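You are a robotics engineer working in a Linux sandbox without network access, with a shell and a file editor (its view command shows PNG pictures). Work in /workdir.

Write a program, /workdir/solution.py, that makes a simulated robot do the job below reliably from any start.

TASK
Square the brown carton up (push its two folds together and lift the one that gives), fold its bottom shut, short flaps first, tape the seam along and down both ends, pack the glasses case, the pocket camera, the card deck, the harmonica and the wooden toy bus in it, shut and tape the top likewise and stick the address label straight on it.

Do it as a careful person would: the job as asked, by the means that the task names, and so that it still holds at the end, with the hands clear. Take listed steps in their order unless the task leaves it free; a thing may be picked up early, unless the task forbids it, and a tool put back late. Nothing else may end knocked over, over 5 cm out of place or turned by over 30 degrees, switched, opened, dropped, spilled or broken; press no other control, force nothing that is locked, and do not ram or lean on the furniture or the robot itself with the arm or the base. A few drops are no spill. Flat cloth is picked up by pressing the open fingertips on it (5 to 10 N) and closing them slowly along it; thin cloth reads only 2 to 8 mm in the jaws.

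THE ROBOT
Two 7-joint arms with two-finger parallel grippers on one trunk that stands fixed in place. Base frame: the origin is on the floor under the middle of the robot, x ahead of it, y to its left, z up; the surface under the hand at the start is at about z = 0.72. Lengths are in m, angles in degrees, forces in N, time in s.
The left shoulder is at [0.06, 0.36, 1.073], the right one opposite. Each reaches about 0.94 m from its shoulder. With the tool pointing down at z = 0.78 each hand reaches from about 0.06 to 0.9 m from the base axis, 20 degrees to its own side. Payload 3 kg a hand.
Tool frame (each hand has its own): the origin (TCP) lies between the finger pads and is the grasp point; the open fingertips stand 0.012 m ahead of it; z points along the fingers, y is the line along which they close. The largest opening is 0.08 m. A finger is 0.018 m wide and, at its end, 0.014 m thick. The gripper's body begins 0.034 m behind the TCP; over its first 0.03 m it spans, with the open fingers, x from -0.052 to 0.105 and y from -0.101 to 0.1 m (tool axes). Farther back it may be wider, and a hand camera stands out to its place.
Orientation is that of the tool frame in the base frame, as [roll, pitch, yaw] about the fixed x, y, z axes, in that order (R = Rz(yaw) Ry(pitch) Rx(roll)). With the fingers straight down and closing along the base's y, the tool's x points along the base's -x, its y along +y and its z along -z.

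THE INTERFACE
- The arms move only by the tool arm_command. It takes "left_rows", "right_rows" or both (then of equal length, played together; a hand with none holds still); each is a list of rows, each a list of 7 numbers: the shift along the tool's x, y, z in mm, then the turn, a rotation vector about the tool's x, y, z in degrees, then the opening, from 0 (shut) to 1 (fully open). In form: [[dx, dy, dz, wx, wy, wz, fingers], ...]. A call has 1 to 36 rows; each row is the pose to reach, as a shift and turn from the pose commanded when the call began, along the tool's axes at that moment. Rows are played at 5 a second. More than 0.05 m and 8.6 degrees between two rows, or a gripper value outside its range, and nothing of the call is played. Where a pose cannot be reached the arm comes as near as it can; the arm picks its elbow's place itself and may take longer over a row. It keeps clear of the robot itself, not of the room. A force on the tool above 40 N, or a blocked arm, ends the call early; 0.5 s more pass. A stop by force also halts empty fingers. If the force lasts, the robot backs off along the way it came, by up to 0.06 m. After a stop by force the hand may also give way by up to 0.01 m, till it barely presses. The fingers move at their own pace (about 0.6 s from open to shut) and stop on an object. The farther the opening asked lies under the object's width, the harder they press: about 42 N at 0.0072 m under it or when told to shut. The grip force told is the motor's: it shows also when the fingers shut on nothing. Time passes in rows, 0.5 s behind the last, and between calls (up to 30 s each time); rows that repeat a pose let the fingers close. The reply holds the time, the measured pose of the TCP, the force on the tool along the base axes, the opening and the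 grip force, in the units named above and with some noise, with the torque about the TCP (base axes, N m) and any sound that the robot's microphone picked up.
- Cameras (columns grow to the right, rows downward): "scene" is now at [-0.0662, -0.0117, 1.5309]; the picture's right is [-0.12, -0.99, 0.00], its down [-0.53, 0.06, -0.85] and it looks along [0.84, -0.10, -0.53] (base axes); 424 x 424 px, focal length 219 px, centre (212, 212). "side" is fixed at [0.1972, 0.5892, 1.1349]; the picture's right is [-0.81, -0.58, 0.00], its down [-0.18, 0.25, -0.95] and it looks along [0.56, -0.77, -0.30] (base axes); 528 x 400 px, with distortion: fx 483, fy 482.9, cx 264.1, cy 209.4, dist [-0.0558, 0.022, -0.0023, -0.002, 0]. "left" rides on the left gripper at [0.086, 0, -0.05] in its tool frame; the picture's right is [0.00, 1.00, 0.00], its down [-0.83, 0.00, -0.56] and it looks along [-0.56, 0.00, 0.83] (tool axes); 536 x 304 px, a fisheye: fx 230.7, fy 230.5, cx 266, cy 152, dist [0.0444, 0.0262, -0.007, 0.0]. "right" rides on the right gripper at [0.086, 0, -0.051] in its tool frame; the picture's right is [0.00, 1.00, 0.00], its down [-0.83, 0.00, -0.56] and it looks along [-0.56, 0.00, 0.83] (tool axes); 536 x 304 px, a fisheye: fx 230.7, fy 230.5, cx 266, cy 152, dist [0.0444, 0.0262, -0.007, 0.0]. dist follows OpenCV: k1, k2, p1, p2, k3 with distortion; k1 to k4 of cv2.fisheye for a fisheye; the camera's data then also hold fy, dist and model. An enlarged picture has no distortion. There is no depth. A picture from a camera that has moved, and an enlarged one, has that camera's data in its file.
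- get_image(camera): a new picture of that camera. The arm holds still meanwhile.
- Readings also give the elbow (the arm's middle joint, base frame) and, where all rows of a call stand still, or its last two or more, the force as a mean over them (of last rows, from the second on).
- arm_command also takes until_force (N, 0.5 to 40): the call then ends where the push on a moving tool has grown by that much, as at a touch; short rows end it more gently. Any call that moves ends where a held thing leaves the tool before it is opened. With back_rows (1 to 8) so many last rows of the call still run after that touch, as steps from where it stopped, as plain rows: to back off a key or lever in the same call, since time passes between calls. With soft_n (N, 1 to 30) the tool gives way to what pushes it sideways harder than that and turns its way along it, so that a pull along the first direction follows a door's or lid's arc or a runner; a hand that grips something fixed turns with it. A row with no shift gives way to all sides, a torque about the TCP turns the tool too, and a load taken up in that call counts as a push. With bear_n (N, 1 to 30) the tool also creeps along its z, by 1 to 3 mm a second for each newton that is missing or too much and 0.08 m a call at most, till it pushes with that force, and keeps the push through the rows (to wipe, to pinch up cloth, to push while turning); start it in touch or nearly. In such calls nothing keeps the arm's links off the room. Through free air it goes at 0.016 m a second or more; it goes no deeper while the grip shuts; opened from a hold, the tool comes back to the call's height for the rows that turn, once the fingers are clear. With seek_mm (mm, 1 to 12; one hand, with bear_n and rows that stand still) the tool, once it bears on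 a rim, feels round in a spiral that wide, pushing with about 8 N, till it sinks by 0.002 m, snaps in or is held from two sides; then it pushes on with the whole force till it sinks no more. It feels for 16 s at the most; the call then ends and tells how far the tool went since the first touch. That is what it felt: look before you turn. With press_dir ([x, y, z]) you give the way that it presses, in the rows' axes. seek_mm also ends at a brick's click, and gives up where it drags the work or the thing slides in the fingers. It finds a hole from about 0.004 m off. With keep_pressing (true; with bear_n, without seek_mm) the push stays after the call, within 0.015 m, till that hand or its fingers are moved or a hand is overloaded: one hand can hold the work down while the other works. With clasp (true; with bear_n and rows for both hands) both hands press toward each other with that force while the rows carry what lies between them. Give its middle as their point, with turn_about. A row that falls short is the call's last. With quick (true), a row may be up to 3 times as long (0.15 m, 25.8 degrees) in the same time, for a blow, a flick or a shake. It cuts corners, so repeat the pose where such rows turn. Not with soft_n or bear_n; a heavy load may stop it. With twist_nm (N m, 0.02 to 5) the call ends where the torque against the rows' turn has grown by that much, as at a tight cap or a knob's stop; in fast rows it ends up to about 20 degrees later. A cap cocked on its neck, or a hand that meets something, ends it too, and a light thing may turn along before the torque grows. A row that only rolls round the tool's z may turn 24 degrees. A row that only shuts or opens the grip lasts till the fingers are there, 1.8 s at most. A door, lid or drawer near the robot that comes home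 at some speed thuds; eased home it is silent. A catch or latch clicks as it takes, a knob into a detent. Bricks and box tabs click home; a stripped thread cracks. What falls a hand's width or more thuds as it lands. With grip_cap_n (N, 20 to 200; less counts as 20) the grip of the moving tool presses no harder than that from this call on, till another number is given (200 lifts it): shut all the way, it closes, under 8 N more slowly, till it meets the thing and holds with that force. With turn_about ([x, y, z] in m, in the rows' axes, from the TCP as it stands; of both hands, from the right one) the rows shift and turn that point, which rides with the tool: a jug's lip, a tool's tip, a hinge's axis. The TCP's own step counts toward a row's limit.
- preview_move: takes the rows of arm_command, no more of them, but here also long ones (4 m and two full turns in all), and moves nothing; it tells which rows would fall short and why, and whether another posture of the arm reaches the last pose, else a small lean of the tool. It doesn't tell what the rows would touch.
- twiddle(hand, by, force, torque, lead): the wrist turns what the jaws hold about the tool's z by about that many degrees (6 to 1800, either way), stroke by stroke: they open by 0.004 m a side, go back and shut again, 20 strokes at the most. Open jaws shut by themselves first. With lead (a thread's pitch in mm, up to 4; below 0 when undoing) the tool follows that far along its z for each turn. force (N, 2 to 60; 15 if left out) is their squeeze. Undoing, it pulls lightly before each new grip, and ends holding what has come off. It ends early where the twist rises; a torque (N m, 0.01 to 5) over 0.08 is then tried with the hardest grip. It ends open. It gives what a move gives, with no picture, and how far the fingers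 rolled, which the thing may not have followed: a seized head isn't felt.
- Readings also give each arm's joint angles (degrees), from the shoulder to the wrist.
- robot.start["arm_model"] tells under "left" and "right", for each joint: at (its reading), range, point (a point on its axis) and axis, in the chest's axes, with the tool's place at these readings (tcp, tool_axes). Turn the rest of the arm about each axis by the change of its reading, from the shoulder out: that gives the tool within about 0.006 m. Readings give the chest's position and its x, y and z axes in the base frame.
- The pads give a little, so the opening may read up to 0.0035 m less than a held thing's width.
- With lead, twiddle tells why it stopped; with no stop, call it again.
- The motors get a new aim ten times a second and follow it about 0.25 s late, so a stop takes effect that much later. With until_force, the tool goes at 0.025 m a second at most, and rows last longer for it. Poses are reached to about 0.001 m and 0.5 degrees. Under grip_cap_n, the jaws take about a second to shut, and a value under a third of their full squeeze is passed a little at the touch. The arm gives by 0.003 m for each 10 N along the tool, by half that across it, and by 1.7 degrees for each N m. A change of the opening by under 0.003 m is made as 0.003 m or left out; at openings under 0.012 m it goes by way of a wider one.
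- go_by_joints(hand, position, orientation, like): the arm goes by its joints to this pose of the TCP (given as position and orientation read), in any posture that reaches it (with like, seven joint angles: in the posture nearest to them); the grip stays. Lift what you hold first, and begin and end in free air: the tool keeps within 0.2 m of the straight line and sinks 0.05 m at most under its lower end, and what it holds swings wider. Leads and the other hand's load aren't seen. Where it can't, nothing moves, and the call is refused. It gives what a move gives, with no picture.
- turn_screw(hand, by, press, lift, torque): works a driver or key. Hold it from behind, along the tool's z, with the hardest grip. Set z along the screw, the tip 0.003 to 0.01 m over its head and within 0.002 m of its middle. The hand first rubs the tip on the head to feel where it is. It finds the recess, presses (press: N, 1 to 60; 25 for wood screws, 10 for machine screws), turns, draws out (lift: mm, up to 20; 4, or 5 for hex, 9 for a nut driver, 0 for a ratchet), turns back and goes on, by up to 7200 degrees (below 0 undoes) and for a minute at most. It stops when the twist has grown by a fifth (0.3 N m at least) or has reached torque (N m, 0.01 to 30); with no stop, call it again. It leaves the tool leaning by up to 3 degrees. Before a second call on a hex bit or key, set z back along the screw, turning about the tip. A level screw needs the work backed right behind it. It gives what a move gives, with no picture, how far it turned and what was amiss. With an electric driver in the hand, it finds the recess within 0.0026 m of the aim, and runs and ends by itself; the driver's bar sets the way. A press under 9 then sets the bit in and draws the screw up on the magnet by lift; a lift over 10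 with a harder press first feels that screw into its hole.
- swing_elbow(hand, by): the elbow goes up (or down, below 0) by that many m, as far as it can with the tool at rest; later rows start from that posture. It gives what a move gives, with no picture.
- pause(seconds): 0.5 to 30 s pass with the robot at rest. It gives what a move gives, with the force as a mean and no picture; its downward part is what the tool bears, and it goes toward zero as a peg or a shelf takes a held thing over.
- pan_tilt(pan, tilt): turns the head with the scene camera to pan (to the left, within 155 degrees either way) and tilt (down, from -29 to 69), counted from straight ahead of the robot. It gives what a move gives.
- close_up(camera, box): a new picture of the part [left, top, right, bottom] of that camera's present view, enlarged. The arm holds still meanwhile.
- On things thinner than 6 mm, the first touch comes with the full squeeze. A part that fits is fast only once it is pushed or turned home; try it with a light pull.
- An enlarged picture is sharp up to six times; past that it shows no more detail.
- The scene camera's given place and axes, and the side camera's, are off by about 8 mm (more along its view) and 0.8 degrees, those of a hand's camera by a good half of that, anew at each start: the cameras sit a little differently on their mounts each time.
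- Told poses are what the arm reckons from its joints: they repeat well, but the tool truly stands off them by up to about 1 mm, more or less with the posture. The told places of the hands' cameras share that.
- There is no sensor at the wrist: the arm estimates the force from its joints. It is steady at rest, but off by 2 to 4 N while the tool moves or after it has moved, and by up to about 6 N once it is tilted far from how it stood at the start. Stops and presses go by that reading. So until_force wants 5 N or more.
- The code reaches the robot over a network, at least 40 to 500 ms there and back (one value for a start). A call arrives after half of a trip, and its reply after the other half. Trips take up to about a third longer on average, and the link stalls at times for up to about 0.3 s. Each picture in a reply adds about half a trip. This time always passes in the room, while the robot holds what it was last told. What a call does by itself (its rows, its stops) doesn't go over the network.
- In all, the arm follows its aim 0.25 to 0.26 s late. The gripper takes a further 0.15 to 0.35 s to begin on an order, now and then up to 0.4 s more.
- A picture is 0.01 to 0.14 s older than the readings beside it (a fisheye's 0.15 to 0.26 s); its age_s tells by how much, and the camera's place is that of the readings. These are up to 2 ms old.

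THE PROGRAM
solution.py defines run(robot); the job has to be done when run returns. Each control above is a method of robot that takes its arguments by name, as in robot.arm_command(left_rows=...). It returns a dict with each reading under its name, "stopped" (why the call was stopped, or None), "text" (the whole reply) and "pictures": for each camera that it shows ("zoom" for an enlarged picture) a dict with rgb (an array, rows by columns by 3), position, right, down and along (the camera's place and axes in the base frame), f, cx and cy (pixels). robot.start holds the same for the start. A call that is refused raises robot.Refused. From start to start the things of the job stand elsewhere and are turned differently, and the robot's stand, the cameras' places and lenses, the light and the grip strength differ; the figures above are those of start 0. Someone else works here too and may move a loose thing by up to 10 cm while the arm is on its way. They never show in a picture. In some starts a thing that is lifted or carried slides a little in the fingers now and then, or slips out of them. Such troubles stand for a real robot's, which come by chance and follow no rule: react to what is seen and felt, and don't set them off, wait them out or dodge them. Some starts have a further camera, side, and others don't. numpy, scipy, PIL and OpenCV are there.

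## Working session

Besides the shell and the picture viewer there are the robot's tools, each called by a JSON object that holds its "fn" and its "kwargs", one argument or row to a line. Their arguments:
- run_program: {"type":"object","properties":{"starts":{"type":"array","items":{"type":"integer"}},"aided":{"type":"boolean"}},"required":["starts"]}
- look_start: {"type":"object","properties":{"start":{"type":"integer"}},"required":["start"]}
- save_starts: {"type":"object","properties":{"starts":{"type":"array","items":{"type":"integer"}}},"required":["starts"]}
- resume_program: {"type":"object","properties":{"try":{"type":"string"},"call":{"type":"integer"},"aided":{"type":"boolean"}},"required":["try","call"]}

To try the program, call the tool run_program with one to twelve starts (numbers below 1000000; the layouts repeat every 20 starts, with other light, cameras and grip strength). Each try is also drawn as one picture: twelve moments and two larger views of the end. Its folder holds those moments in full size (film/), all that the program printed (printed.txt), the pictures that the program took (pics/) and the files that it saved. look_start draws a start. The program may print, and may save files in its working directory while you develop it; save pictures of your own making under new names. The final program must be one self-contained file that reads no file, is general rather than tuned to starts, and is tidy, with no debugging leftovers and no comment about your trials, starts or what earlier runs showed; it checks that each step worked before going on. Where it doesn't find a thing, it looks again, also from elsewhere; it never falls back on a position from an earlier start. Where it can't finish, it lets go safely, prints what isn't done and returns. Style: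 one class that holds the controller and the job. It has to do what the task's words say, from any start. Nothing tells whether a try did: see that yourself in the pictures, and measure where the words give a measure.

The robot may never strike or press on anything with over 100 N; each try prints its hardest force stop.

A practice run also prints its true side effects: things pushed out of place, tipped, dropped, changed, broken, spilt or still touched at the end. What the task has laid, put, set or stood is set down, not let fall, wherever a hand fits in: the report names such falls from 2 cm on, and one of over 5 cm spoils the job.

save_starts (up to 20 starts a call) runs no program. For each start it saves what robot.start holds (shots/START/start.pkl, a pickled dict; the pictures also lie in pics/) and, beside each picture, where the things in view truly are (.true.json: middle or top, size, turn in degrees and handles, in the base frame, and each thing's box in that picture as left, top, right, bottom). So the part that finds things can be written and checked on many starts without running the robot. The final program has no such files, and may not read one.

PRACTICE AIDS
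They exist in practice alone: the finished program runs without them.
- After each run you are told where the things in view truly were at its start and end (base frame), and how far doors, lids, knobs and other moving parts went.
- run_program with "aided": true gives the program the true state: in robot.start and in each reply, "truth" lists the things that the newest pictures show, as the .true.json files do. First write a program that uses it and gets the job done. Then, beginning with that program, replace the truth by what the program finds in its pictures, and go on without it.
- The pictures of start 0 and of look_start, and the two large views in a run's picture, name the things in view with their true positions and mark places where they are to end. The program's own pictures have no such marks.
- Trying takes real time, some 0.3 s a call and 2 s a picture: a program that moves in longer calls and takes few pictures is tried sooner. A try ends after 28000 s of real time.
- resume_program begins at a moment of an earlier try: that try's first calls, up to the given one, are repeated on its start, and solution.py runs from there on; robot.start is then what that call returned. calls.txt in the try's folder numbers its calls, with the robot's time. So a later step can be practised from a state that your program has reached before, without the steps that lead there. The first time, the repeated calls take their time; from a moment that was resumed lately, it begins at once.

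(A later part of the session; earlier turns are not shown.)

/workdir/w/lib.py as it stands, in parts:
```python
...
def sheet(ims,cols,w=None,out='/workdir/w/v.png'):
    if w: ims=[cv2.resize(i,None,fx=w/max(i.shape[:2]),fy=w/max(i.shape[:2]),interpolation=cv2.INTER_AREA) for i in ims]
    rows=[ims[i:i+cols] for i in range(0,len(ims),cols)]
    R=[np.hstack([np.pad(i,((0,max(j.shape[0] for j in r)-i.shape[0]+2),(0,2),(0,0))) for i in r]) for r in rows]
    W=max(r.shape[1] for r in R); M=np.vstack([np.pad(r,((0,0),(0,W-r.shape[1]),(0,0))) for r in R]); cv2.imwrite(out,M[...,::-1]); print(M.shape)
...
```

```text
truly, at the end (base frame, m): brown carton middle [0.66, -0.266, 0.781], turned 157.0 degrees; glasses case middle [0.692, -0.19, 0.749], turned 67.0 degrees; brown carton inside top [0.692, -0.191, 0.737], turned 157.0 degrees; pocket camera middle [0.619, -0.157, 0.75], turned 66.0 degrees; card deck middle [0.769, -0.22, 0.746], turned 66.0 degrees; harmonica middle [0.692, -0.191, 0.81], turned -114.0 degrees; wooden toy bus middle [0.688, -0.19, 0.783], turned 68.0 degrees; address label middle [0.677, -0.141, 0.834], turned -114.0 degrees; red tape gun middle [0.726, -0.599, 0.758], turned -4.0 degrees; top bedroom chest drawer middle [0.15, -0.771, 1.037], slid to 0.0 (shut 0.0, open 0.313)
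truly, parts that move: brown carton right bottom flap turns from 90 (shut) to 0 (open) degrees: -0 at the start, -0 to 145 on the way, 89.7 at the end; brown carton back bottom flap turns from 90 (shut) to 0 (open) degrees: 0 at the start, 0 to 90.3 on the way, 90 at the end; brown carton back wall turns from 90 (shut) to 0 (open) degrees: 178 at the start, 46 to 178 on the way, 89.4 at the end; brown carton back top flap turns from 90 (shut) to 0 (open) degrees: 0 at the start, -70.5 to 90.3 on the way, 90.2 at the end; brown carton left bottom flap turns from 90 (shut) to 0 (open) degrees: 0 at the start, 0 to 144.8 on the way, 89.7 at the end; brown carton front bottom flap turns from 90 (shut) to 0 (open) degrees: 0 at the start, -2.6 to 90.3 on the way, 90 at the end; top bedroom chest drawer slides from 0 (shut) to 313 (open) mm: 0 at the start, 0 to 0 on the way, 0 at the end; brown carton left wall turns from 90 (shut) to 0 (open) degrees: 2 at the start, 2 to 98.5 on the way, 90.6 at the end
Trying again: stopped in row 5 (left hand): the held thing left the tool; the commanded pose is now the measured one
Trying again: stopped in row 5 (right hand): the held thing left the tool; the commanded pose is now the measured one
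Trying again: stopped in row 11 (right hand): the held thing left the tool; the commanded pose is now the measured one
Trying again: stopped in row 8 (right hand): the held thing left the tool; the commanded pose is now the measured one
The label lies 0.4 degrees off the carton's length.
The carton is packed, taped and labelled.

start 116: the program ran to its end; ended at 2239 s after 1055 calls; force stops 0; side effects: none; picture: runs/094_start116/film.png
truly, at the start (base frame, m): brown carton middle [0.71, -0.105, 0.731], turned -91.0 degrees; glasses case middle [0.88, 0.121, 0.746], turned -91.0 degrees; brown carton inside top [0.665, -0.104, 0.812], turned -91.0 degrees; pocket camera middle [0.782, 0.198, 0.743], turned -91.0 degrees; card deck middle [0.779, 0.077, 0.738], turned -91.0 degrees; harmonica middle [0.67, 0.126, 0.739], turned -91.0 degrees; wooden toy bus middle [0.691, -0.46, 0.746], turned -91.0 degrees; address label middle [0.821, -0.473, 0.804], turned -91.0 degrees; brown carton left wall middle [0.71, -0.075, 0.737], turned to 2.0 degrees (shut 90.0, open 0.0); brown carton left bottom flap middle [0.623, -0.073, 0.737], turned to 0.0 degrees (shut 90.0, open 0.0); top bedroom chest drawer middle [0.15, -0.771, 1.037], slid to 0.0 (shut 0.0, open 0.313); brown carton left top flap middle [0.798, -0.077, 0.737], turned to 0.0 degrees (shut 90.0, open 0.0); brown carton front bottom flap middle [0.618, -0.103, 0.731], turned to 0.0 degrees (shut 90.0, open 0.0); brown carton front top flap middle [0.801, -0.107, 0.731], turned to 0.0 degrees (shut 90.0, open 0.0); second bedroom chest drawer middle [0.15, -0.771, 0.816], slid to 0.0 (shut 0.0, open 0.313); small soap dish middle [0.785, 0.43, 0.732], turned -90.0 degrees
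truly, at the end (base frame, m): brown carton middle [0.607, -0.22, 0.781], turned 92.0 degrees; glasses case middle [0.88, 0.121, 0.746], turned -91.0 degrees; brown carton inside top [0.688, -0.216, 0.737], turned 92.0 degrees; pocket camera middle [0.782, 0.198, 0.743], turned -91.0 degrees; card deck middle [0.779, 0.077, 0.738], turned -91.0 degrees; harmonica middle [0.67, 0.126, 0.739], turned -91.0 degrees; wooden toy bus middle [0.691, -0.46, 0.746], turned -91.0 degrees; address label middle [0.821, -0.473, 0.804], turned -91.0 degrees; brown carton right top flap middle [0.684, -0.108, 0.869], turned to 0.0 degrees (shut 90.0, open 0.0); brown carton left top flap middle [0.693, -0.331, 0.869], turned to -0.0 degrees (shut 90.0, open 0.0); brown carton front top flap middle [0.583, -0.22, 0.865], turned to -35.5 degrees (shut 90.0, open 0.0); brown carton right wall middle [0.684, -0.108, 0.781], turned to 92.0 degrees (shut 90.0, open 0.0); brown carton left wall middle [0.693, -0.331, 0.781], turned to 92.0 degrees (shut 90.0, open 0.0); brown carton back top flap middle [0.795, -0.218, 0.865], turned to -36.6 degrees (shut 90.0, open 0.0); brown carton right bottom flap middle [0.684, -0.148, 0.735], turned to 89.9 degrees (shut 90.0, open 0.0); brown carton left bottom flap middle [0.693, -0.291, 0.735], turned to 89.9 degrees (shut 90.0, open 0.0)
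truly, parts that move: brown carton left wall turns from 90 (shut) to 0 (open) degrees: 2 at the start, 2 to 101.2 on the way, 92 at the end; brown carton left bottom flap turns from 90 (shut) to 0 (open) degrees: 0 at the start, 0 to 144.1 on the way, 89.9 at the end; top bedroom chest drawer slides from 0 (shut) to 313 (open) mm: 0 at the start, 0 to 0 on the way, 0 at the end; brown carton left top flap turns from 90 (shut) to 0 (open) degrees: 0 at the start, 0 to 0 on the way, -0 at the end; brown carton front bottom flap turns from 90 (shut) to 0 (open) degrees: 0 at the start, -2.5 to 90.3 on the way, 90.1 at the end; brown carton front top flap turns from 90 (shut) to 0 (open) degrees: 0 at the start, -69 to 3.8 on the way, -35.5 at the end; second bedroom chest drawer slides from 0 (shut) to 313 (open) mm: 0 at the start, 0 to 0 on the way, 0 at the end; brown carton right wall turns from 90 (shut) to 0 (open) degrees: 2 at the start, 2 to 134.8 on the way, 92 at the end
Trying again: the card deck is not where it was seen
Trying again: the card deck is not where it was seen
Trying again: the card deck is not where it was seen
Trying again: the card deck is not where it was seen
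Trying again: the card deck is not where it was seen
Trying again: the card deck is not where it was seen
Trying again: the card deck is not where it was seen
Trying again: the card deck is not where it was seen
Trying again: the card deck is not where it was seen
Gave up (the card deck is not where it was seen). Not done: pack the card deck; pack the pocket camera; pack the glasses case; pack the toy bus; pack the harmonica; fold the short top flaps; turn it for taping; fold the long top flaps; tape the top; stick the label on; take the hands away.

start 117: the program ran to its end; ended at 1089 s after 546 calls; force stops 0; side effects: none; picture: runs/094_start117/film.png
truly, at the start (base frame, m): brown carton middle [0.709, -0.138, 0.731], turned -90.0 degrees; glasses case middle [0.876, 0.09, 0.746], turned -90.0 degrees; brown carton inside top [0.665, -0.138, 0.812], turned -90.0 degrees; pocket camera middle [0.776, 0.166, 0.743], turned -90.0 degrees; card deck middle [0.776, 0.045, 0.738], turned -90.0 degrees; harmonica middle [0.666, 0.092, 0.739], turned -90.0 degrees; wooden toy bus middle [0.697, -0.493, 0.746], turned -90.0 degrees; address label middle [0.827, -0.504, 0.804], turned -90.0 degrees; brown carton back bottom flap middle [0.617, -0.298, 0.74], turned to 0.0 degrees (shut 90.0, open 0.0); brown carton right bottom flap middle [0.621, -0.328, 0.734], turned to -0.0 degrees (shut 90.0, open 0.0); brown carton back wall middle [0.708, -0.298, 0.74], turned to 178.0 degrees (shut 90.0, open 0.0); brown carton front bottom flap middle [0.618, -0.138, 0.731], turned to 0.0 degrees (shut 90.0, open 0.0); green work board middle [0.739, -0.239, 0.724], turned -90.0 degrees; brown carton back top flap middle [0.8, -0.299, 0.74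], turned to 0.0 degrees (shut 90.0, open 0.0); brown carton left bottom flap middle [0.622, -0.108, 0.737], turned to 0.0 degrees (shut 90.0, open 0.0); brown carton left wall middle [0.709, -0.108, 0.737], turned to 2.0 degrees (shut 90.0, open 0.0)
truly, at the end (base frame, m): brown carton middle [0.657, -0.265, 0.781], turned 157.0 degrees; glasses case middle [0.691, -0.19, 0.749], turned 68.0 degrees; brown carton inside top [0.689, -0.189, 0.737], turned 157.0 degrees; pocket camera middle [0.617, -0.154, 0.75], turned 65.0 degrees; card deck middle [0.766, -0.221, 0.746], turned 66.0 degrees; harmonica middle [0.689, -0.188, 0.81], turned 68.0 degrees; wooden toy bus middle [0.689, -0.188, 0.783], turned 69.0 degrees; address label middle [0.674, -0.139, 0.834], turned -112.0 degrees; red tape gun middle [0.736, -0.635, 0.758], turned -2.0 degrees; top bedroom chest drawer middle [0.15, -0.771, 1.037], slid to 0.0 (shut 0.0, open 0.313)
truly, parts that move: brown carton back bottom flap turns from 90 (shut) to 0 (open) degrees: 0 at the start, 0 to 90.3 on the way, 90 at the end; brown carton right bottom flap turns from 90 (shut) to 0 (open) degrees: -0 at the start, -0 to 144.8 on the way, 89.7 at the end; brown carton back wall turns from 90 (shut) to 0 (open) degrees: 178 at the start, 45.3 to 178 on the way, 88.9 at the end; brown carton front bottom flap turns from 90 (shut) to 0 (open) degrees: 0 at the start, -2.7 to 90.3 on the way, 90 at the end; brown carton back top flap turns from 90 (shut) to 0 (open) degrees: 0 at the start, -69.8 to 90.3 on the way, 90.2 at the end; brown carton left bottom flap turns from 90 (shut) to 0 (open) degrees: 0 at the start, 0 to 144.4 on the way, 89.7 at the end; brown carton left wall turns from 90 (shut) to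 0 (open) degrees: 2 at the start, 2 to 100 on the way, 91.1 at the end; top bedroom chest drawer slides from 0 (shut) to 313 (open) mm: 0 at the start, 0 to 0 on the way, 0 at the end
The label lies 0.8 degrees off the carton's length.
The carton is packed, taped and labelled.

start 118: the program ran to its end; ended at 1158 s after 542 calls; force stops 0; side effects: none; picture: runs/094_start118/film.png
truly, at the start (base frame, m): brown carton middle [0.711, -0.101, 0.731], turned -91.0 degrees; glasses case middle [0.879, 0.127, 0.746], turned -91.0 degrees; brown carton inside top [0.666, -0.101, 0.812], turned -91.0 degrees; pocket camera middle [0.78, 0.203, 0.743], turned -91.0 degrees; card deck middle [0.778, 0.082, 0.738], turned -91.0 degrees; harmonica middle [0.669, 0.129, 0.739], turned -91.0 degrees; wooden toy bus middle [0.696, -0.456, 0.746], turned -91.0 degrees; address label middle [0.826, -0.468, 0.804], turned -91.0 degrees; brown carton back bottom flap middle [0.617, -0.26, 0.74], turned to 0.0 degrees (shut 90.0, open 0.0); brown carton front bottom flap middle [0.619, -0.1, 0.731], turned to 0.0 degrees (shut 90.0, open 0.0); brown carton back wall middle [0.709, -0.261, 0.74], turned to 178.0 degrees (shut 90.0, open 0.0); brown carton left bottom flap middle [0.624, -0.07, 0.737], turned to 0.0 degrees (shut 90.0, open 0.0); green work board middle [0.74, -0.202, 0.724], turned -91.0 degrees; small soap dish middle [0.785, 0.43, 0.732], turned -90.0 degrees; brown carton left wall middle [0.711, -0.071, 0.737], turned to 2.0 degrees (shut 90.0, open 0.0); brown carton back top flap middle [0.8, -0.262, 0.74], turned to 0.0 degrees (shut 90.0, open 0.0)
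truly, at the end (base frame, m): brown carton middle [0.661, -0.268, 0.781], turned 159.0 degrees; glasses case middle [0.69, -0.189, 0.749], turned 68.0 degrees; brown carton inside top [0.69, -0.191, 0.737], turned 159.0 degrees; pocket camera middle [0.616, -0.156, 0.75], turned -112.0 degrees; card deck middle [0.765, -0.22, 0.746], turned -111.0 degrees; harmonica middle [0.689, -0.191, 0.81], turned 68.0 degrees; wooden toy bus middle [0.69, -0.19, 0.783], turned 69.0 degrees; address label middle [0.672, -0.14, 0.834], turned -111.0 degrees; red tape gun middle [0.735, -0.594, 0.758], turned -2.0 degrees; top bedroom chest drawer middle [0.15, -0.771, 1.037], slid to 0.0 (shut 0.0, open 0.313)
truly, parts that move: brown carton back bottom flap turns from 90 (shut) to 0 (open) degrees: 0 at the start, 0 to 90.3 on the way, 90 at the end; brown carton front bottom flap turns from 90 (shut) to 0 (open) degrees: 0 at the start, -2.7 to 90.3 on the way, 90 at the end; brown carton back wall turns from 90 (shut) to 0 (open) degrees: 178 at the start, 45.7 to 178 on the way, 90.9 at the end; brown carton left bottom flap turns from 90 (shut) to 0 (open) degrees: 0 at the start, 0 to 144.8 on the way, 89.7 at the end; brown carton left wall turns from 90 (shut) to 0 (open) degrees: 2 at the start, 2 to 134.3 on the way, 89.1 at the end; brown carton back top flap turns from 90 (shut) to 0 (open) degrees: 0 at the start, -70.1 to 90.3 on the way, 90.2 at the end; top bedroom chest drawer slides from 0 (shut) to 313 (open) mm: 0 at the start, 0 to 0 on the way, 0 at the end; brown carton right bottom flap turns from 90 (shut) to 0 (open) degrees: -0 at the start, -0 to 145 on the way, 89.7 at the end
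The label lies 0.2 degrees off the carton's length.
The carton is packed, taped and labelled.

start 119: the program ran to its end; ended at 1175 s after 578 calls; force stops 0; side effects: none; picture: runs/094_start119/film.png
truly, at the start (base frame, m): brown carton middle [0.718, -0.102, 0.731], turned -92.0 degrees; glasses case middle [0.891, 0.122, 0.746], turned -92.0 degrees; brown carton inside top [0.673, -0.1, 0.812], turned -92.0 degrees; pocket camera middle [0.794, 0.201, 0.743], turned -92.0 degrees; card deck middle [0.789, 0.08, 0.738], turned -92.0 degrees; harmonica middle [0.681, 0.13, 0.739], turned -92.0 degrees; wooden toy bus middle [0.695, -0.456, 0.746], turned -92.0 degrees; address label middle [0.825, -0.471, 0.804], turned -92.0 degrees; brown carton back bottom flap middle [0.621, -0.258, 0.74], turned to 0.0 degrees (shut 90.0, open 0.0); brown carton back wall middle [0.712, -0.262, 0.74], turned to 178.0 degrees (shut 90.0, open 0.0); green work board middle [0.744, -0.203, 0.724], turned -92.0 degrees; brown carton back top flap middle [0.803, -0.265, 0.74], turned to 0.0 degrees (shut 90.0, open 0.0); brown carton front bottom flap middle [0.627, -0.098, 0.731], turned to 0.0 degrees (shut 90.0, open 0.0); brown carton left bottom flap middle [0.631, -0.068, 0.737], turned to 0.0 degrees (shut 90.0, open 0.0); brown carton left wall middle [0.719, -0.072, 0.737], turned to 2.0 degrees (shut 90.0, open 0.0); brown carton front top flap middle [0.809, -0.105, 0.731], turned to 0.0 degrees (shut 90.0, open 0.0)
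truly, at the end (base frame, m): brown carton middle [0.657, -0.267, 0.781], turned 157.0 degrees; glasses case middle [0.692, -0.189, 0.749], turned 68.0 degrees; brown carton inside top [0.689, -0.191, 0.737], turned 157.0 degrees; pocket camera middle [0.616, -0.156, 0.75], turned 66.0 degrees; card deck middle [0.765, -0.222, 0.746], turned 66.0 degrees; harmonica middle [0.69, -0.19, 0.81], turned 65.0 degrees; wooden toy bus middle [0.691, -0.191, 0.783], turned 67.0 degrees; address label middle [0.677, -0.14, 0.834], turned -113.0 degrees; red tape gun middle [0.727, -0.598, 0.758], turned -3.0 degrees; top bedroom chest drawer middle [0.15, -0.771, 1.037], slid to 0.0 (shut 0.0, open 0.313)
truly, parts that move: brown carton back bottom flap turns from 90 (shut) to 0 (open) degrees: 0 at the start, 0 to 90.3 on the way, 90 at the end; brown carton back wall turns from 90 (shut) to 0 (open) degrees: 178 at the start, 46.1 to 178 on the way, 89.1 at the end; brown carton back top flap turns from 90 (shut) to 0 (open) degrees: 0 at the start, -70.5 to 90.3 on the way, 90.2 at the end; brown carton front bottom flap turns from 90 (shut) to 0 (open) degrees: 0 at the start, -2.5 to 90.3 on the way, 90 at the end; brown carton left bottom flap turns from 90 (shut) to 0 (open) degrees: 0 at the start, 0 to 146.6 on the way, 89.7 at the end; brown carton left wall turns from 90 (shut) to 0 (open) degrees: 2 at the start, 2 to 97.9 on the way, 90.9 at the end; brown carton front top flap turns from 90 (shut) to 0 (open) degrees: 0 at the start, -71 to 90.3 on the way, 90.1 at the end; top bedroom chest drawer slides from 0 (shut) to 313 (open) mm: 0 at the start, 0 to 0 on the way, 0 at the end
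Trying again: no proper hold on the pocket camera
The label lies 0.0 degrees off the carton's length.
The carton is packed, taped and labelled.

start 123: the program ran to its end; ended at 1379 s after 540 calls; force stops 0; side effects: none; picture: runs/094_start123/film.png
truly, at the start (base frame, m): brown carton middle [0.719, -0.141, 0.731], turned -92.0 degrees; glasses case middle [0.893, 0.082, 0.746], turned -92.0 degrees; brown carton inside top [0.675, -0.14, 0.812], turned -92.0 degrees; pocket camera middle [0.796, 0.161, 0.743], turned -92.0 degrees; card deck middle [0.791, 0.04, 0.738], turned -92.0 degrees; harmonica middle [0.683, 0.09, 0.739], turned -92.0 degrees; wooden toy bus middle [0.695, -0.496, 0.746], turned -92.0 degrees; address label middle [0.825, -0.511, 0.804], turned -92.0 degrees; brown carton back bottom flap middle [0.622, -0.298, 0.74], turned to 0.0 degrees (shut 90.0, open 0.0); brown carton back wall middle [0.713, -0.301, 0.74], turned to 178.0 degrees (shut 90.0, open 0.0); brown carton front bottom flap middle [0.628, -0.138, 0.731], turned to 0.0 degrees (shut 90.0, open 0.0); brown carton left bottom flap middle [0.633, -0.108, 0.737], turned to 0.0 degrees (shut 90.0, open 0.0); green work board middle [0.745, -0.243, 0.724], turned -92.0 degrees; brown carton left wall middle [0.72, -0.111, 0.737], turned to 2.0 degrees (shut 90.0, open 0.0); brown carton back top flap middle [0.804, -0.305, 0.74], turned to 0.0 degrees (shut 90.0, open 0.0); brown carton front top flap middle [0.81, -0.145, 0.731], turned to 0.0 degrees (shut 90.0, open 0.0)
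truly, at the end (base frame, m): brown carton middle [0.656, -0.263, 0.781], turned 155.0 degrees; glasses case middle [0.693, -0.191, 0.749], turned 64.0 degrees; brown carton inside top [0.69, -0.189, 0.737], turned 155.0 degrees; pocket camera middle [0.62, -0.151, 0.75], turned 63.0 degrees; card deck middle [0.766, -0.222, 0.746], turned 63.0 degrees; harmonica middle [0.693, -0.191, 0.81], turned 64.0 degrees; wooden toy bus middle [0.694, -0.191, 0.783], turned 66.0 degrees; address label middle [0.675, -0.141, 0.834], turned -115.0 degrees; red tape gun middle [0.728, -0.637, 0.758], turned -3.0 degrees; top bedroom chest drawer middle [0.15, -0.771, 1.037], slid to 0.0 (shut 0.0, open 0.313)
truly, parts that move: brown carton back bottom flap turns from 90 (shut) to 0 (open) degrees: 0 at the start, 0 to 90.3 on the way, 90 at the end; brown carton back wall turns from 90 (shut) to 0 (open) degrees: 178 at the start, 45.3 to 178 on the way, 88.9 at the end; brown carton front bottom flap turns from 90 (shut) to 0 (open) degrees: 0 at the start, -2.7 to 90.3 on the way, 90 at the end; brown carton left bottom flap turns from 90 (shut) to 0 (open) degrees: 0 at the start, 0 to 144.2 on the way, 89.7 at the end; brown carton left wall turns from 90 (shut) to 0 (open) degrees: 2 at the start, 2 to 99.5 on the way, 91.1 at the end; brown carton back top flap turns from 90 (shut) to 0 (open) degrees: 0 at the start, -70.2 to 90.3 on the way, 90.2 at the end; brown carton front top flap turns from 90 (shut) to 0 (open) degrees: 0 at the start, -70.6 to 90.3 on the way, 90.1 at the end; top bedroom chest drawer slides from 0 (shut) to 313 (open) mm: 0 at the start, 0 to 0 on the way, 0 at the end
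The label lies 0.0 degrees off the carton's length.
The carton is packed, taped and labelled.

start 125: the program ran to its end; ended at 1260 s after 581 calls; force stops 0; side effects: none; picture: runs/094_start125/film.png
truly, at the start (base frame, m): brown carton middle [0.701, -0.136, 0.731], turned -90.0 degrees; glasses case middle [0.864, 0.095, 0.746], turned -90.0 degrees; brown carton inside top [0.656, -0.136, 0.812], turned -90.0 degrees; pocket camera middle [0.764, 0.169, 0.743], turned -90.0 degrees; card deck middle [0.765, 0.048, 0.738], turned -90.0 degrees; harmonica middle [0.654, 0.094, 0.739], turned -90.0 degrees; wooden toy bus middle [0.694, -0.491, 0.746], turned -90.0 degrees; address label middle [0.824, -0.5, 0.804], turned -90.0 degrees; brown carton back bottom flap middle [0.611, -0.297, 0.74], turned to 0.0 degrees (shut 90.0, open 0.0); brown carton back wall middle [0.702, -0.296, 0.74], turned to 178.0 degrees (shut 90.0, open 0.0); brown carton front bottom flap middle [0.61, -0.137, 0.731], turned to 0.0 degrees (shut 90.0, open 0.0); brown carton left bottom flap middle [0.613, -0.107, 0.737], turned to 0.0 degrees (shut 90.0, open 0.0); green work board middle [0.732, -0.236, 0.724], turned -90.0 degrees; brown carton left wall middle [0.701, -0.106, 0.737], turned to 2.0 degrees (shut 90.0, open 0.0); brown carton left top flap middle [0.788, -0.105, 0.737], turned to 0.0 degrees (shut 90.0, open 0.0); brown carton back top flap middle [0.794, -0.295, 0.74], turned to 0.0 degrees (shut 90.0, open 0.0)
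truly, at the end (base frame, m): brown carton middle [0.656, -0.265, 0.781], turned 157.0 degrees; glasses case middle [0.691, -0.191, 0.751], turned 67.0 degrees; brown carton inside top [0.688, -0.19, 0.737], turned 157.0 degrees; pocket camera middle [0.613, -0.162, 0.75], turned 65.0 degrees; card deck middle [0.764, -0.222, 0.746], turned 66.0 degrees; harmonica middle [0.685, -0.191, 0.812], turned 67.0 degrees; wooden toy bus middle [0.687, -0.191, 0.785], turned 68.0 degrees; address label middle [0.674, -0.141, 0.834], turned -113.0 degrees; red tape gun middle [0.734, -0.633, 0.758], turned -1.0 degrees; top bedroom chest drawer middle [0.15, -0.771, 1.037], slid to 0.0 (shut 0.0, open 0.313)
truly, parts that move: brown carton back bottom flap turns from 90 (shut) to 0 (open) degrees: 0 at the start, 0 to 90.3 on the way, 90 at the end; brown carton back wall turns from 90 (shut) to 0 (open) degrees: 178 at the start, 46.3 to 178 on the way, 89.1 at the end; brown carton front bottom flap turns from 90 (shut) to 0 (open) degrees: 0 at the start, -2.6 to 90.3 on the way, 90 at the end; brown carton left bottom flap turns from 90 (shut) to 0 (open) degrees: 0 at the start, 0 to 145.5 on the way, 89.7 at the end; brown carton left wall turns from 90 (shut) to 0 (open) degrees: 2 at the start, 2 to 100.1 on the way, 90.9 at the end; brown carton left top flap turns from 90 (shut) to 0 (open) degrees: 0 at the start, 0 to 146.5 on the way, 89.9 at the end; brown carton back top flap turns from 90 (shut) to 0 (open) degrees: 0 at the start, -70.5 to 90.3 on the way, 90.2 at the end; top bedroom chest drawer slides from 0 (shut) to 313 (open) mm: 0 at the start, 0 to 0 on the way, 0 at the end
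Trying again: no proper hold on the pocket camera
The label lies 0.0 degrees off the carton's length.
The carton is packed, taped and labelled.

start 127: the program ran to its end; ended at 1136 s after 518 calls; force stops 0; side effects: none; picture: runs/094_start127/film.png
truly, at the start (base frame, m): brown carton middle [0.705, -0.11, 0.731], turned -90.0 degrees; glasses case middle [0.87, 0.12, 0.746], turned -90.0 degrees; brown carton inside top [0.66, -0.11, 0.812], turned -90.0 degrees; pocket camera middle [0.77, 0.195, 0.743], turned -90.0 degrees; card deck middle [0.77, 0.074, 0.738], turned -90.0 degrees; harmonica middle [0.66, 0.12, 0.739], turned -90.0 degrees; wooden toy bus middle [0.695, -0.465, 0.746], turned -90.0 degrees; address label middle [0.825, -0.475, 0.804], turned -90.0 degrees; brown carton back bottom flap middle [0.614, -0.27, 0.74], turned to 0.0 degrees (shut 90.0, open 0.0); brown carton right bottom flap middle [0.617, -0.3, 0.734], turned to -0.0 degrees (shut 90.0, open 0.0); brown carton back wall middle [0.705, -0.27, 0.74], turned to 178.0 degrees (shut 90.0, open 0.0); brown carton back top flap middle [0.796, -0.27, 0.74], turned to 0.0 degrees (shut 90.0, open 0.0); green work board middle [0.735, -0.21, 0.724], turned -90.0 degrees; small soap dish middle [0.785, 0.43, 0.732], turned -90.0 degrees; brown carton front bottom flap middle [0.614, -0.11, 0.731], turned to 0.0 degrees (shut 90.0, open 0.0); label feeder middle [0.851, -0.475, 0.766], turned -90.0 degrees
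truly, at the end (base frame, m): brown carton middle [0.655, -0.264, 0.781], turned 157.0 degrees; glasses case middle [0.69, -0.191, 0.749], turned 67.0 degrees; brown carton inside top [0.687, -0.189, 0.737], turned 157.0 degrees; pocket camera middle [0.616, -0.154, 0.75], turned -115.0 degrees; card deck middle [0.762, -0.223, 0.746], turned 65.0 degrees; harmonica middle [0.689, -0.193, 0.81], turned 66.0 degrees; wooden toy bus middle [0.688, -0.191, 0.783], turned 67.0 degrees; address label middle [0.673, -0.14, 0.834], turned -114.0 degrees; red tape gun middle [0.732, -0.607, 0.758], turned 0.0 degrees; top bedroom chest drawer middle [0.15, -0.771, 1.037], slid to 0.0 (shut 0.0, open 0.313)
truly, parts that move: brown carton back bottom flap turns from 90 (shut) to 0 (open) degrees: 0 at the start, 0 to 90.3 on the way, 90 at the end; brown carton right bottom flap turns from 90 (shut) to 0 (open) degrees: -0 at the start, -0 to 144.8 on the way, 89.7 at the end; brown carton back wall turns from 90 (shut) to 0 (open) degrees: 178 at the start, 45.3 to 178 on the way, 88.5 at the end; brown carton back top flap turns from 90 (shut) to 0 (open) degrees: 0 at the start, -69.9 to 90.3 on the way, 90.2 at the end; brown carton front bottom flap turns from 90 (shut) to 0 (open) degrees: 0 at the start, -2.7 to 90.3 on the way, 90 at the end; top bedroom chest drawer slides from 0 (shut) to 313 (open) mm: 0 at the start, 0 to 0 on the way, 0 at the end; brown carton left bottom flap turns from 90 (shut) to 0 (open) degrees: 0 at the start, 0 to 145 on the way, 89.7 at the end; brown carton left wall turns from 90 (shut) to 0 (open) degrees: 2 at the start, 2 to 100.6 on the way, 91.5 at the end
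The label lies 0.8 degrees off the carton's length.
The carton is packed, taped and labelled.

start 131: the program ran to its end; ended at 1376 s after 597 calls; force stops 0; side effects: none; picture: runs/094_start131/film.png
truly, at the start (base frame, m): brown carton middle [0.72, -0.096, 0.731], turned -92.0 degrees; glasses case middle [0.894, 0.127, 0.746], turned -92.0 degrees; brown carton inside top [0.675, -0.095, 0.812], turned -92.0 degrees; pocket camera middle [0.797, 0.206, 0.743], turned -92.0 degrees; card deck middle [0.792, 0.085, 0.738], turned -92.0 degrees; harmonica middle [0.684, 0.135, 0.739], turned -92.0 degrees; wooden toy bus middle [0.696, -0.451, 0.746], turned -92.0 degrees; address label middle [0.826, -0.466, 0.804], turned -92.0 degrees; brown carton back bottom flap middle [0.623, -0.253, 0.74], turned to 0.0 degrees (shut 90.0, open 0.0); brown carton back wall middle [0.714, -0.256, 0.74], turned to 178.0 degrees (shut 90.0, open 0.0); brown carton front bottom flap middle [0.629, -0.093, 0.731], turned to 0.0 degrees (shut 90.0, open 0.0); green work board middle [0.746, -0.198, 0.724], turned -92.0 degrees; brown carton left bottom flap middle [0.634, -0.063, 0.737], turned to 0.0 degrees (shut 90.0, open 0.0); brown carton back top flap middle [0.805, -0.26, 0.74], turned to 0.0 degrees (shut 90.0, open 0.0); brown carton left wall middle [0.721, -0.066, 0.737], turned to 2.0 degrees (shut 90.0, open 0.0); brown carton front top flap middle [0.811, -0.1, 0.731], turned to 0.0 degrees (shut 90.0, open 0.0)
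truly, at the end (base frame, m): brown carton middle [0.655, -0.26, 0.781], turned 157.0 degrees; glasses case middle [0.692, -0.185, 0.749], turned -113.0 degrees; brown carton inside top [0.688, -0.185, 0.737], turned 157.0 degrees; pocket camera middle [0.616, -0.151, 0.75], turned 65.0 degrees; card deck middle [0.762, -0.218, 0.746], turned 67.0 degrees; harmonica middle [0.69, -0.189, 0.81], turned 67.0 degrees; wooden toy bus middle [0.691, -0.188, 0.783], turned 68.0 degrees; address label middle [0.673, -0.137, 0.834], turned -112.0 degrees; red tape gun middle [0.726, -0.595, 0.758], turned -3.0 degrees; top bedroom chest drawer middle [0.15, -0.771, 1.037], slid to 0.0 (shut 0.0, open 0.313)
truly, parts that move: brown carton back bottom flap turns from 90 (shut) to 0 (open) degrees: 0 at the start, 0 to 90.3 on the way, 90 at the end; brown carton back wall turns from 90 (shut) to 0 (open) degrees: 178 at the start, 45.2 to 178 on the way, 88.9 at the end; brown carton front bottom flap turns from 90 (shut) to 0 (open) degrees: 0 at the start, -2.6 to 90.3 on the way, 90 at the end; brown carton left bottom flap turns from 90 (shut) to 0 (open) degrees: 0 at the start, 0 to 144 on the way, 89.7 at the end; brown carton back top flap turns from 90 (shut) to 0 (open) degrees: 0 at the start, -70.7 to 90.3 on the way, 90.2 at the end; brown carton left wall turns from 90 (shut) to 0 (open) degrees: 2 at the start, 2 to 99.6 on the way, 91.1 at the end; brown carton front top flap turns from 90 (shut) to 0 (open) degrees: 0 at the start, -70.2 to 90.3 on the way, 90.1 at the end; top bedroom chest drawer slides from 0 (shut) to 313 (open) mm: 0 at the start, 0 to 0 on the way, 0 at the end
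Trying again: stopped in row 4 (right hand): the force on the tool changed by as much as was asked; the commanded pose now lies on the row's line, as far along as the tool got
The toy bus left the fingers over the carton and is not on the board, so it is inside.
The label lies 0.9 degrees off the carton's length.
The carton is packed, taped and labelled.
```

```bash
cd /workdir
sed -n 302,333p w/src/d_job.py; sed -n 815,935p w/src/d_job.py; ls runs/094_start116/pics/*.png | xargs -n1 basename | tr '\n' ' '
```

```text
    def place_of(self, name):
        if name not in self.places and not self.search(name):
            raise RuntimeError("the %s is not in sight" % name)
        return self.places[name]

    def approach(self, hand, name, lookout, grasp, distance):
        """Look for a thing from above, then from just before its grasp, till both looks agree."""
        for _ in range(4):
            self.move_hand(hand, within_reach(hand, lookout(self.place_of(name))))
            self.wait()
            above = self.look(hand)
            if self.find(name, [above], self.places[name], 0.22):
                place = self.places[name]
                for other in [other for other in self.places if other not in (name, "label")]:
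                    if np.linalg.norm(self.places[other][:2] - place[:2]) < 0.22:
                        self.find(other, [above], self.places[other], 0.19)
                pose = grasp()
                self.move_hand(hand, moved(pose, (UP - pose[1][:, 2]) * distance / 2))
                self.wait()
                close = self.look(hand)
                if self.find(name, [close], place, 0.22):
                    if (np.linalg.norm(self.places[name][:2] - place[:2]) < 0.015
                            and self.find(name, [above, close], place, 0.14)):
                        return
                    continue
            del self.places[name]
        raise RuntimeError("the %s is not where it was seen" % name)

    def obstacles(self, but=None):
        return [solid for name, place in self.places.items() if name != but
                for solid in obstacle(name, place, self.floor)]

        return None

    def aim(self, hand, name, plan):
        """Bring a hand to one of the goods; returns what plan gives for the place where the thing then lies."""
        def planned():
            pose = plan(hand, name, self.places[name])
            if pose is None:
                del self.places[name]
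                raise RuntimeError("no clear way to the " + name)
            return pose

        def lookout(_):
            position, turn = planned()[:2]
            return at(position, self.floor + 0.26), turn, 1.0

        other = HANDS[hand == "left"]
        self.move_hand(other, moved(self.parked(other), [0, 0.16, -0.08] if other == "left" else [0, 0, 0]))
        self.approach(hand, name, lookout, planned, 0.11)
        return planned()

    def drag_clear(self, name):
        """Slide a thing into the open by a fingertip on its top."""
        hand = next((hand for hand in HANDS if self.plan_drag(hand, name, self.places[name])), "left")
        *pose, shift = self.aim(hand, name, self.plan_drag)
        self.move_hand(hand, moved(pose, UP * 0.05))
        self.move_hand(hand, moved(pose, UP * 0.008), step=0.01, until_force=10)
        self.bear_down(hand, pose, 5)
        with suppress(RuntimeError):
            self.shift(hand, shift, step=0.004, until_force=10)
        self.shift(hand, UP * 0.07)
        self.move_hand(hand, self.raised(hand, self.floor + 0.26))
        self.places[name] = self.places[name] + shift

    def bring_over(self, hand, name):
        """Set a thing down where the right hand can take it for packing."""
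        position, turn, opening = self.aim(hand, name, self.plan_grasp)
        place, width, others = self.places[name], GOODS[name]["size"][1], self.surroundings(name)
        front = self.board[0] - self.board[3] / 2 + width / 2 + 0.012
        spots = [np.array([front + x, y, 100.0]) for x in np.arange(0, 0.2, 0.01) for y in np.arange(0.0, 0.2, 0.01)]
        for spot in sorted(spots, key=lambda spot: np.hypot(spot[0] - 0.58, spot[1] - 0.09)):
            if (clearance(edge_points(obstacle(name, spot, self.floor + 0.002)), others).min() > 0.02
                    and self.plan_grasp("right", name, spot, True, 0.003)):
                break
        else:
            raise RuntimeError("no room to hand the %s over" % name)
        swing = rz(wrap(spot[2] - np.degrees(np.arctan2(turn[1, 1], turn[0, 1])) + 90))
        end = at(spot, position[2]) + swing @ at(position[:2] - place[:2], 0), swing @ turn, opening
        self.take(hand, name, (position, turn, opening), width, 20)
        if place[1] > self.carton[1] + 0.15:
            self.move_hand(hand, moved(end, UP * 0.06, 0.0))
        else:
            self.move_hand(hand, self.raised(hand, self.floor + 0.26))
        self.set_down(hand, name, spot, end)

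    def pack(self, name):
        def attempt():
            if self.over_carton and name not in self.places and not self.search(name):
                print("The %s left the fingers over the carton and is not on the board, so it is inside." % name)
                return self.packed.append(name)
            self.over_carton, place = False, self.place_of(name)
            if not self.plan_grasp("right", name, place, True, 0.002):
                hand = next((hand for hand in HANDS if self.plan_grasp(hand, name, place, False, 0.002)), None)
                if hand is None:
                    return self.drag_clear(name)
                self.bring_over(hand, name)
            pose = self.aim("right", name, lambda *where: self.plan_grasp(*where, to_pack=True))
            self.take("right", name, pose, GOODS[name]["size"][1], 20)
            try:
                self.lay_in(name, pose[0][2] - self.floor)
            finally:
                self.over_carton = np.linalg.norm(self.pose["right"][0][:2] - self.carton[:2]) < 0.15

        self.over_carton = False
        self.until(lambda: name in self.packed, attempt, tries=9)

    def lay_in(self, name, grasp_height):
        """Lay the held thing across the carton; those that lie at its ends are tipped in and pushed home."""
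        good, along = GOODS[name], self.face(90)[0]
        tip, laid = good["tip"], good["laid"] + grasp_height - good["grasp"]

        def inside(lean, height, opening, offset=0.0):
            position = self.crease(CARD / 2 - CREASE_SHORT) + along * (offset - 0.0785 * sin(lean)) + UP * height
            return position, rz(self.carton[2] - 90) @ rx(-lean) @ ry(15) @ DOWN, opening

        self.move(right=[(at(self.pose["right"][0], inside(0, 0.25, 0)[0][2]), *self.pose["right"][1:]),
                         inside(0, 0.25, 0.0), inside(0, 0.2, 0.0)])
        self.raise_elbow("right")
        self.move(right=inside(0, max(laid + 0.015, 0.08), 0.0), step=0.015, until_force=12)
        self.move(right=inside(tip, laid + 0.015, 0.0), step=0.012, turn=4)
        self.lower("right", inside(tip, laid, 0.0))
        opening = min(1.0, (self.gap("right") + 0.013) / 0.08)
        self.set_fingers("right", opening)
        self.load = None
        self.packed.append(name)
        self.move(right=inside(tip, laid + 0.035, opening), step=0.015)
        if tip:
            end = -np.sign(tip)
            self.move(right=[inside(0, 0.085, opening)] + [inside(0, 0.085, 0.0)] * 3 + [inside(11 * end, 0.06, 0.0)])
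            self.move(right=inside(11 * end, 0.031, 0.0), step=0.008)
            self.move(right=[inside(11 * end * (1 - k), 0.031, k, 0.002 * end * k) for k in np.linspace(0.1, 1, 10)])
            self.move(right=[inside(0, 0.031, 1.0, 0.002 * end), inside(0, 0.085, 0.8)])
        self.move(right=inside(0, 0.16, 0.8), step=0.025)
        self.wait()
        if not self.see_inside(name):
            self.packed.remove(name)
        self.move(right=inside(0, 0.25, 1.0))

    def see_inside(self, name):
        """Whether a thing shows where it was laid in the carton: by its colour or, if grey, by its outline."""
        good, (along, across), view = GOODS[name], self.face(90), self.look("right")
        base = self.floor + (2 * CARD if good["tip"] else CARD + good["laid"] - good["grasp"])
        top = at(self.carton, base + good["size"][2]) - along * np.sign(good["tip"]) * 0.081
        if patch(view, colour_layer(view, good["colour"]), top, along * 0.008, across * 0.03) > 0.1:
            return True
        _, share = fit([view], lambda place: thing_bodies(name, place, base), at(top, self.carton[2] + 90),
                       (0.01, 0.01, 5), (0.01, 0.006, 0.004, 0.0025), plain=1.0)
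        return good["colour"] == "grey" and share > 0.78

    # The label.

    def stick_label(self):
000_left.png 000_right.png 000_scene.png 000_side.png 006_scene.png 007_zoom.png 011_left.png 012_right.png 016_left.png 017_right.png 021_left.png 022_right.png 026_left.png 027_right.png 032_left.png 033_right.png 034_zoom.png 056_left.png 057_right.png 058_zoom.png 076_left.png 077_right.png 078_zoom.png 090_left.png 091_right.png 092_zoom.png 1007_left.png 1008_right.png 1009_zoom.png 1013_left.png 1014_right.png 1017_left.png 1018_right.png 1021_left.png 1022_right.png 1025_left.png 1026_right.png 1030_left.png 1035_left.png 1036_right.png 1039_left.png 1040_right.png 1043_left.png 1044_right.png 1047_left.png 1048_right.png 1051_left.png 1055_left.png 1056_right.png 1059_left.png 1060_right.png 1063_left.png 1064_right.png 1067_left.png 1068_right.png 1071_left.png 1075_left.png 1076_right.png 1079_left.png 107_left.png 1080_right.png 1083_left.png 1084_right.png 1087_left.png 1088_right.png 108_right.png 1092_left.png 109_zoom.png 1105_left.png 1106_right.png 1107_zoom.png 120_right.png 123_right.png 124_zoom.png 127_right.png 131_right.png 183_right.png 184_zoom.png 187_left.png 188_right.png 189_zoom.png 206_left.png 207_right.png 208_zoom.png 216_left.png 217_right.png 218_zoom.png 232_left.png 233_right.png 234_zoom.png 239_left.png 243_left.png 244_right.png 247_left.png 248_right.png 251_left.png 252_right.png 255_left.png 256_right.png 260_left.png 264_left.png 265_right.png 268_left.png 269_right.png 272_left.png 273_right.png 276_left.png 277_right.png 281_left.png 285_left.png 286_right.png 289_left.png 290_right.png 293_left.png 294_right.png 297_left.png 298_right.png 302_left.png 314_left.png 315_right.png 316_zoom.png 320_left.png 321_right.png 325_left.png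 326_right.png 329_left.png 330_right.png 333_left.png 334_right.png 339_left.png 343_left.png 344_right.png 347_left.png 348_right.png 351_left.png 352_right.png 355_left.png 356_right.png 360_left.png 364_left.png 365_right.png 368_left.png 369_right.png 372_left.png 373_right.png 376_left.png 377_right.png 381_left.png 385_left.png 386_right.png 389_left.png 390_right.png 393_left.png 394_right.png 397_left.png 398_right.png 402_left.png 415_left.png 416_right.png 417_zoom.png 421_left.png 422_right.png 425_left.png 426_right.png 430_left.png 431_right.png 434_left.png 435_right.png 439_left.png 443_left.png 444_right.png 447_left.png 448_right.png 452_left.png 453_right.png 456_left.png 457_right.png 460_left.png 464_left.png 465_right.png 468_left.png 469_right.png 472_left.png 473_right.png 477_left.png 478_right.png 481_left.png 485_left.png 486_right.png 489_left.png 490_right.png 493_left.png 494_right.png 497_left.png 498_right.png 502_left.png 515_left.png 516_right.png 517_zoom.png 521_left.png 522_right.png 525_left.png 526_right.png 529_left.png 530_right.png 533_left.png 534_right.png 539_left.png 543_left.png 544_right.png 547_left.png 548_right.png 551_left.png 552_right.png 555_left.png 556_right.png 559_left.png 563_left.png 564_right.png 568_left.png 569_right.png 572_left.png 573_right.png 576_left.png 577_right.png 580_left.png 584_left.png 585_right.png 588_left.png 589_right.png 592_left.png 593_right.png 596_left.png 597_right.png 601_left.png 614_left.png 615_right.png 616_zoom.png 620_left.png 621_right.png 624_left.png 625_right.png 628_left.png 629_right.png 632_left.png 633_right.png 638_left.png 642_left.png 643_right.png 646_left.png 647_right.png 650_left.png 651_right.png 654_left.png 655_right.png 658_left.png 662_left.png 663_right.png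 666_left.png 667_right.png 670_left.png 671_right.png 675_left.png 676_right.png 679_left.png 683_left.png 684_right.png 687_left.png 688_right.png 691_left.png 692_right.png 695_left.png 696_right.png 699_left.png 713_left.png 714_right.png 715_zoom.png 719_left.png 720_right.png 723_left.png 724_right.png 727_left.png 728_right.png 731_left.png 732_right.png 736_left.png 740_left.png 741_right.png 744_left.png 745_right.png 749_left.png 750_right.png 753_left.png 754_right.png 757_left.png 761_left.png 762_right.png 765_left.png 766_right.png 769_left.png 770_right.png 773_left.png 774_right.png 777_left.png 781_left.png 782_right.png 786_left.png 787_right.png 790_left.png 791_right.png 794_left.png 795_right.png 798_left.png 811_left.png 812_right.png 813_zoom.png 817_left.png 818_right.png 821_left.png 822_right.png 825_left.png 826_right.png 829_left.png 830_right.png 835_left.png 839_left.png 840_right.png 843_left.png 844_right.png 847_left.png 848_right.png 851_left.png 852_right.png 855_left.png 859_left.png 860_right.png 863_left.png 864_right.png 867_left.png 868_right.png 871_left.png 872_right.png 876_left.png 880_left.png 881_right.png 884_left.png 885_right.png 888_left.png 889_right.png 892_left.png 893_right.png 896_left.png 909_left.png 910_right.png 911_zoom.png 915_left.png 916_right.png 919_left.png 920_right.png 923_left.png 924_right.png 927_left.png 928_right.png 933_left.png 937_left.png 938_right.png 941_left.png 942_right.png 945_left.png 946_right.png 949_left.png 950_right.png 953_left.png 957_left.png 958_right.png 961_left.png 962_right.png 965_left.png 966_right.png 969_left.png 970_right.png 973_left.png 977_left.png 978_right.png 982_left.png 983_right.png 986_left.png 987_right.png 990_left.png 991_right.png 994_left.png 
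```

View /workdir/runs/094_start116/film.png

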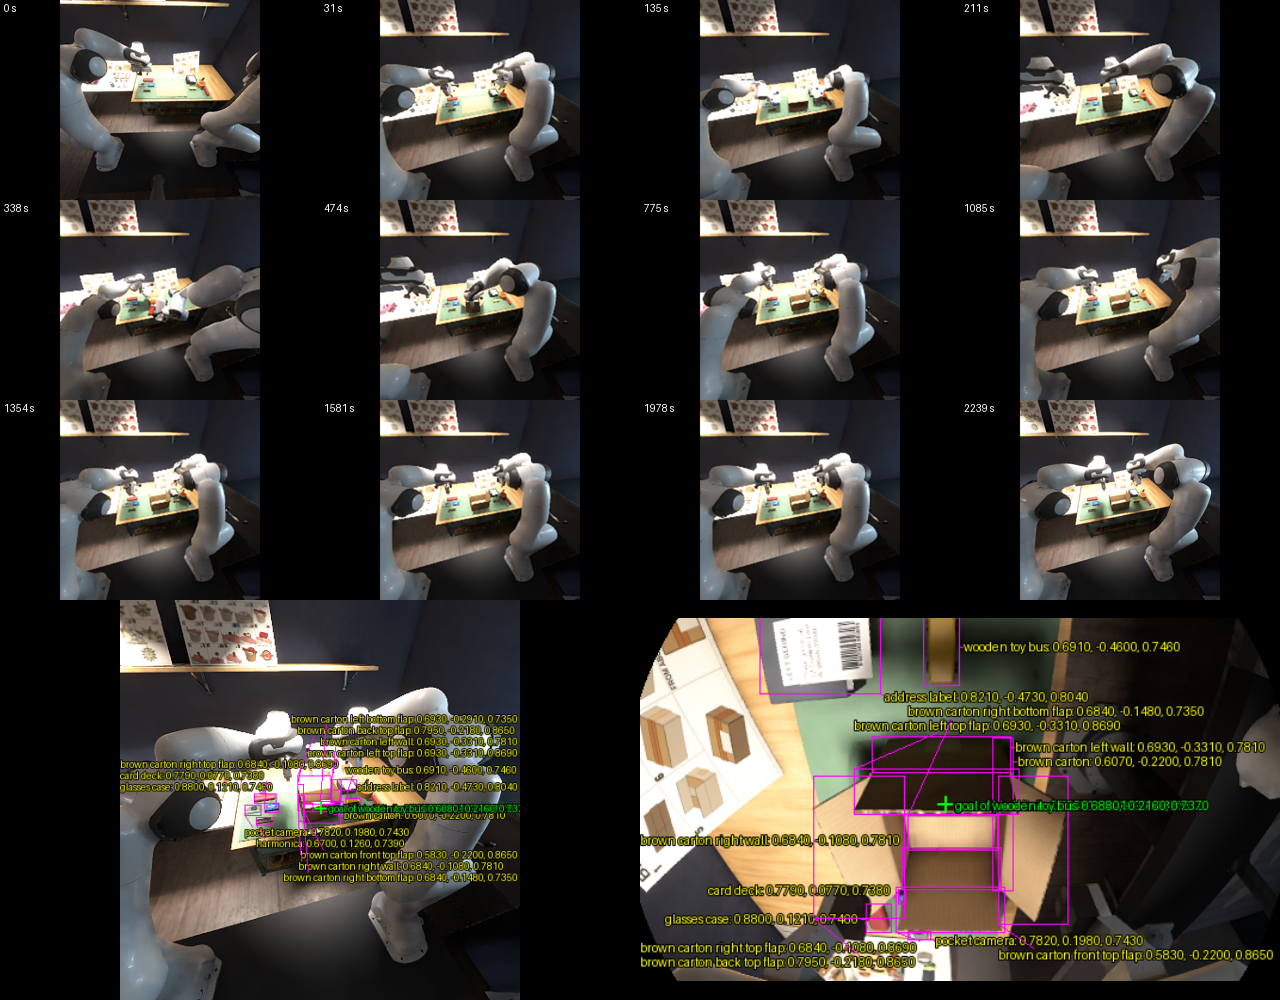

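```bash
cd /workdir; python - <<'EOF'
exec(open('/workdir/w/lib.py').read())
P='/workdir/runs/094_start116/pics/'
sheet([cv2.imread(P+n+'.png')[...,::-1] for n in ('239_left','260_left','243_left','247_left','251_left','255_left')],3)
EOF
```

```text
(612, 1614, 3)
```

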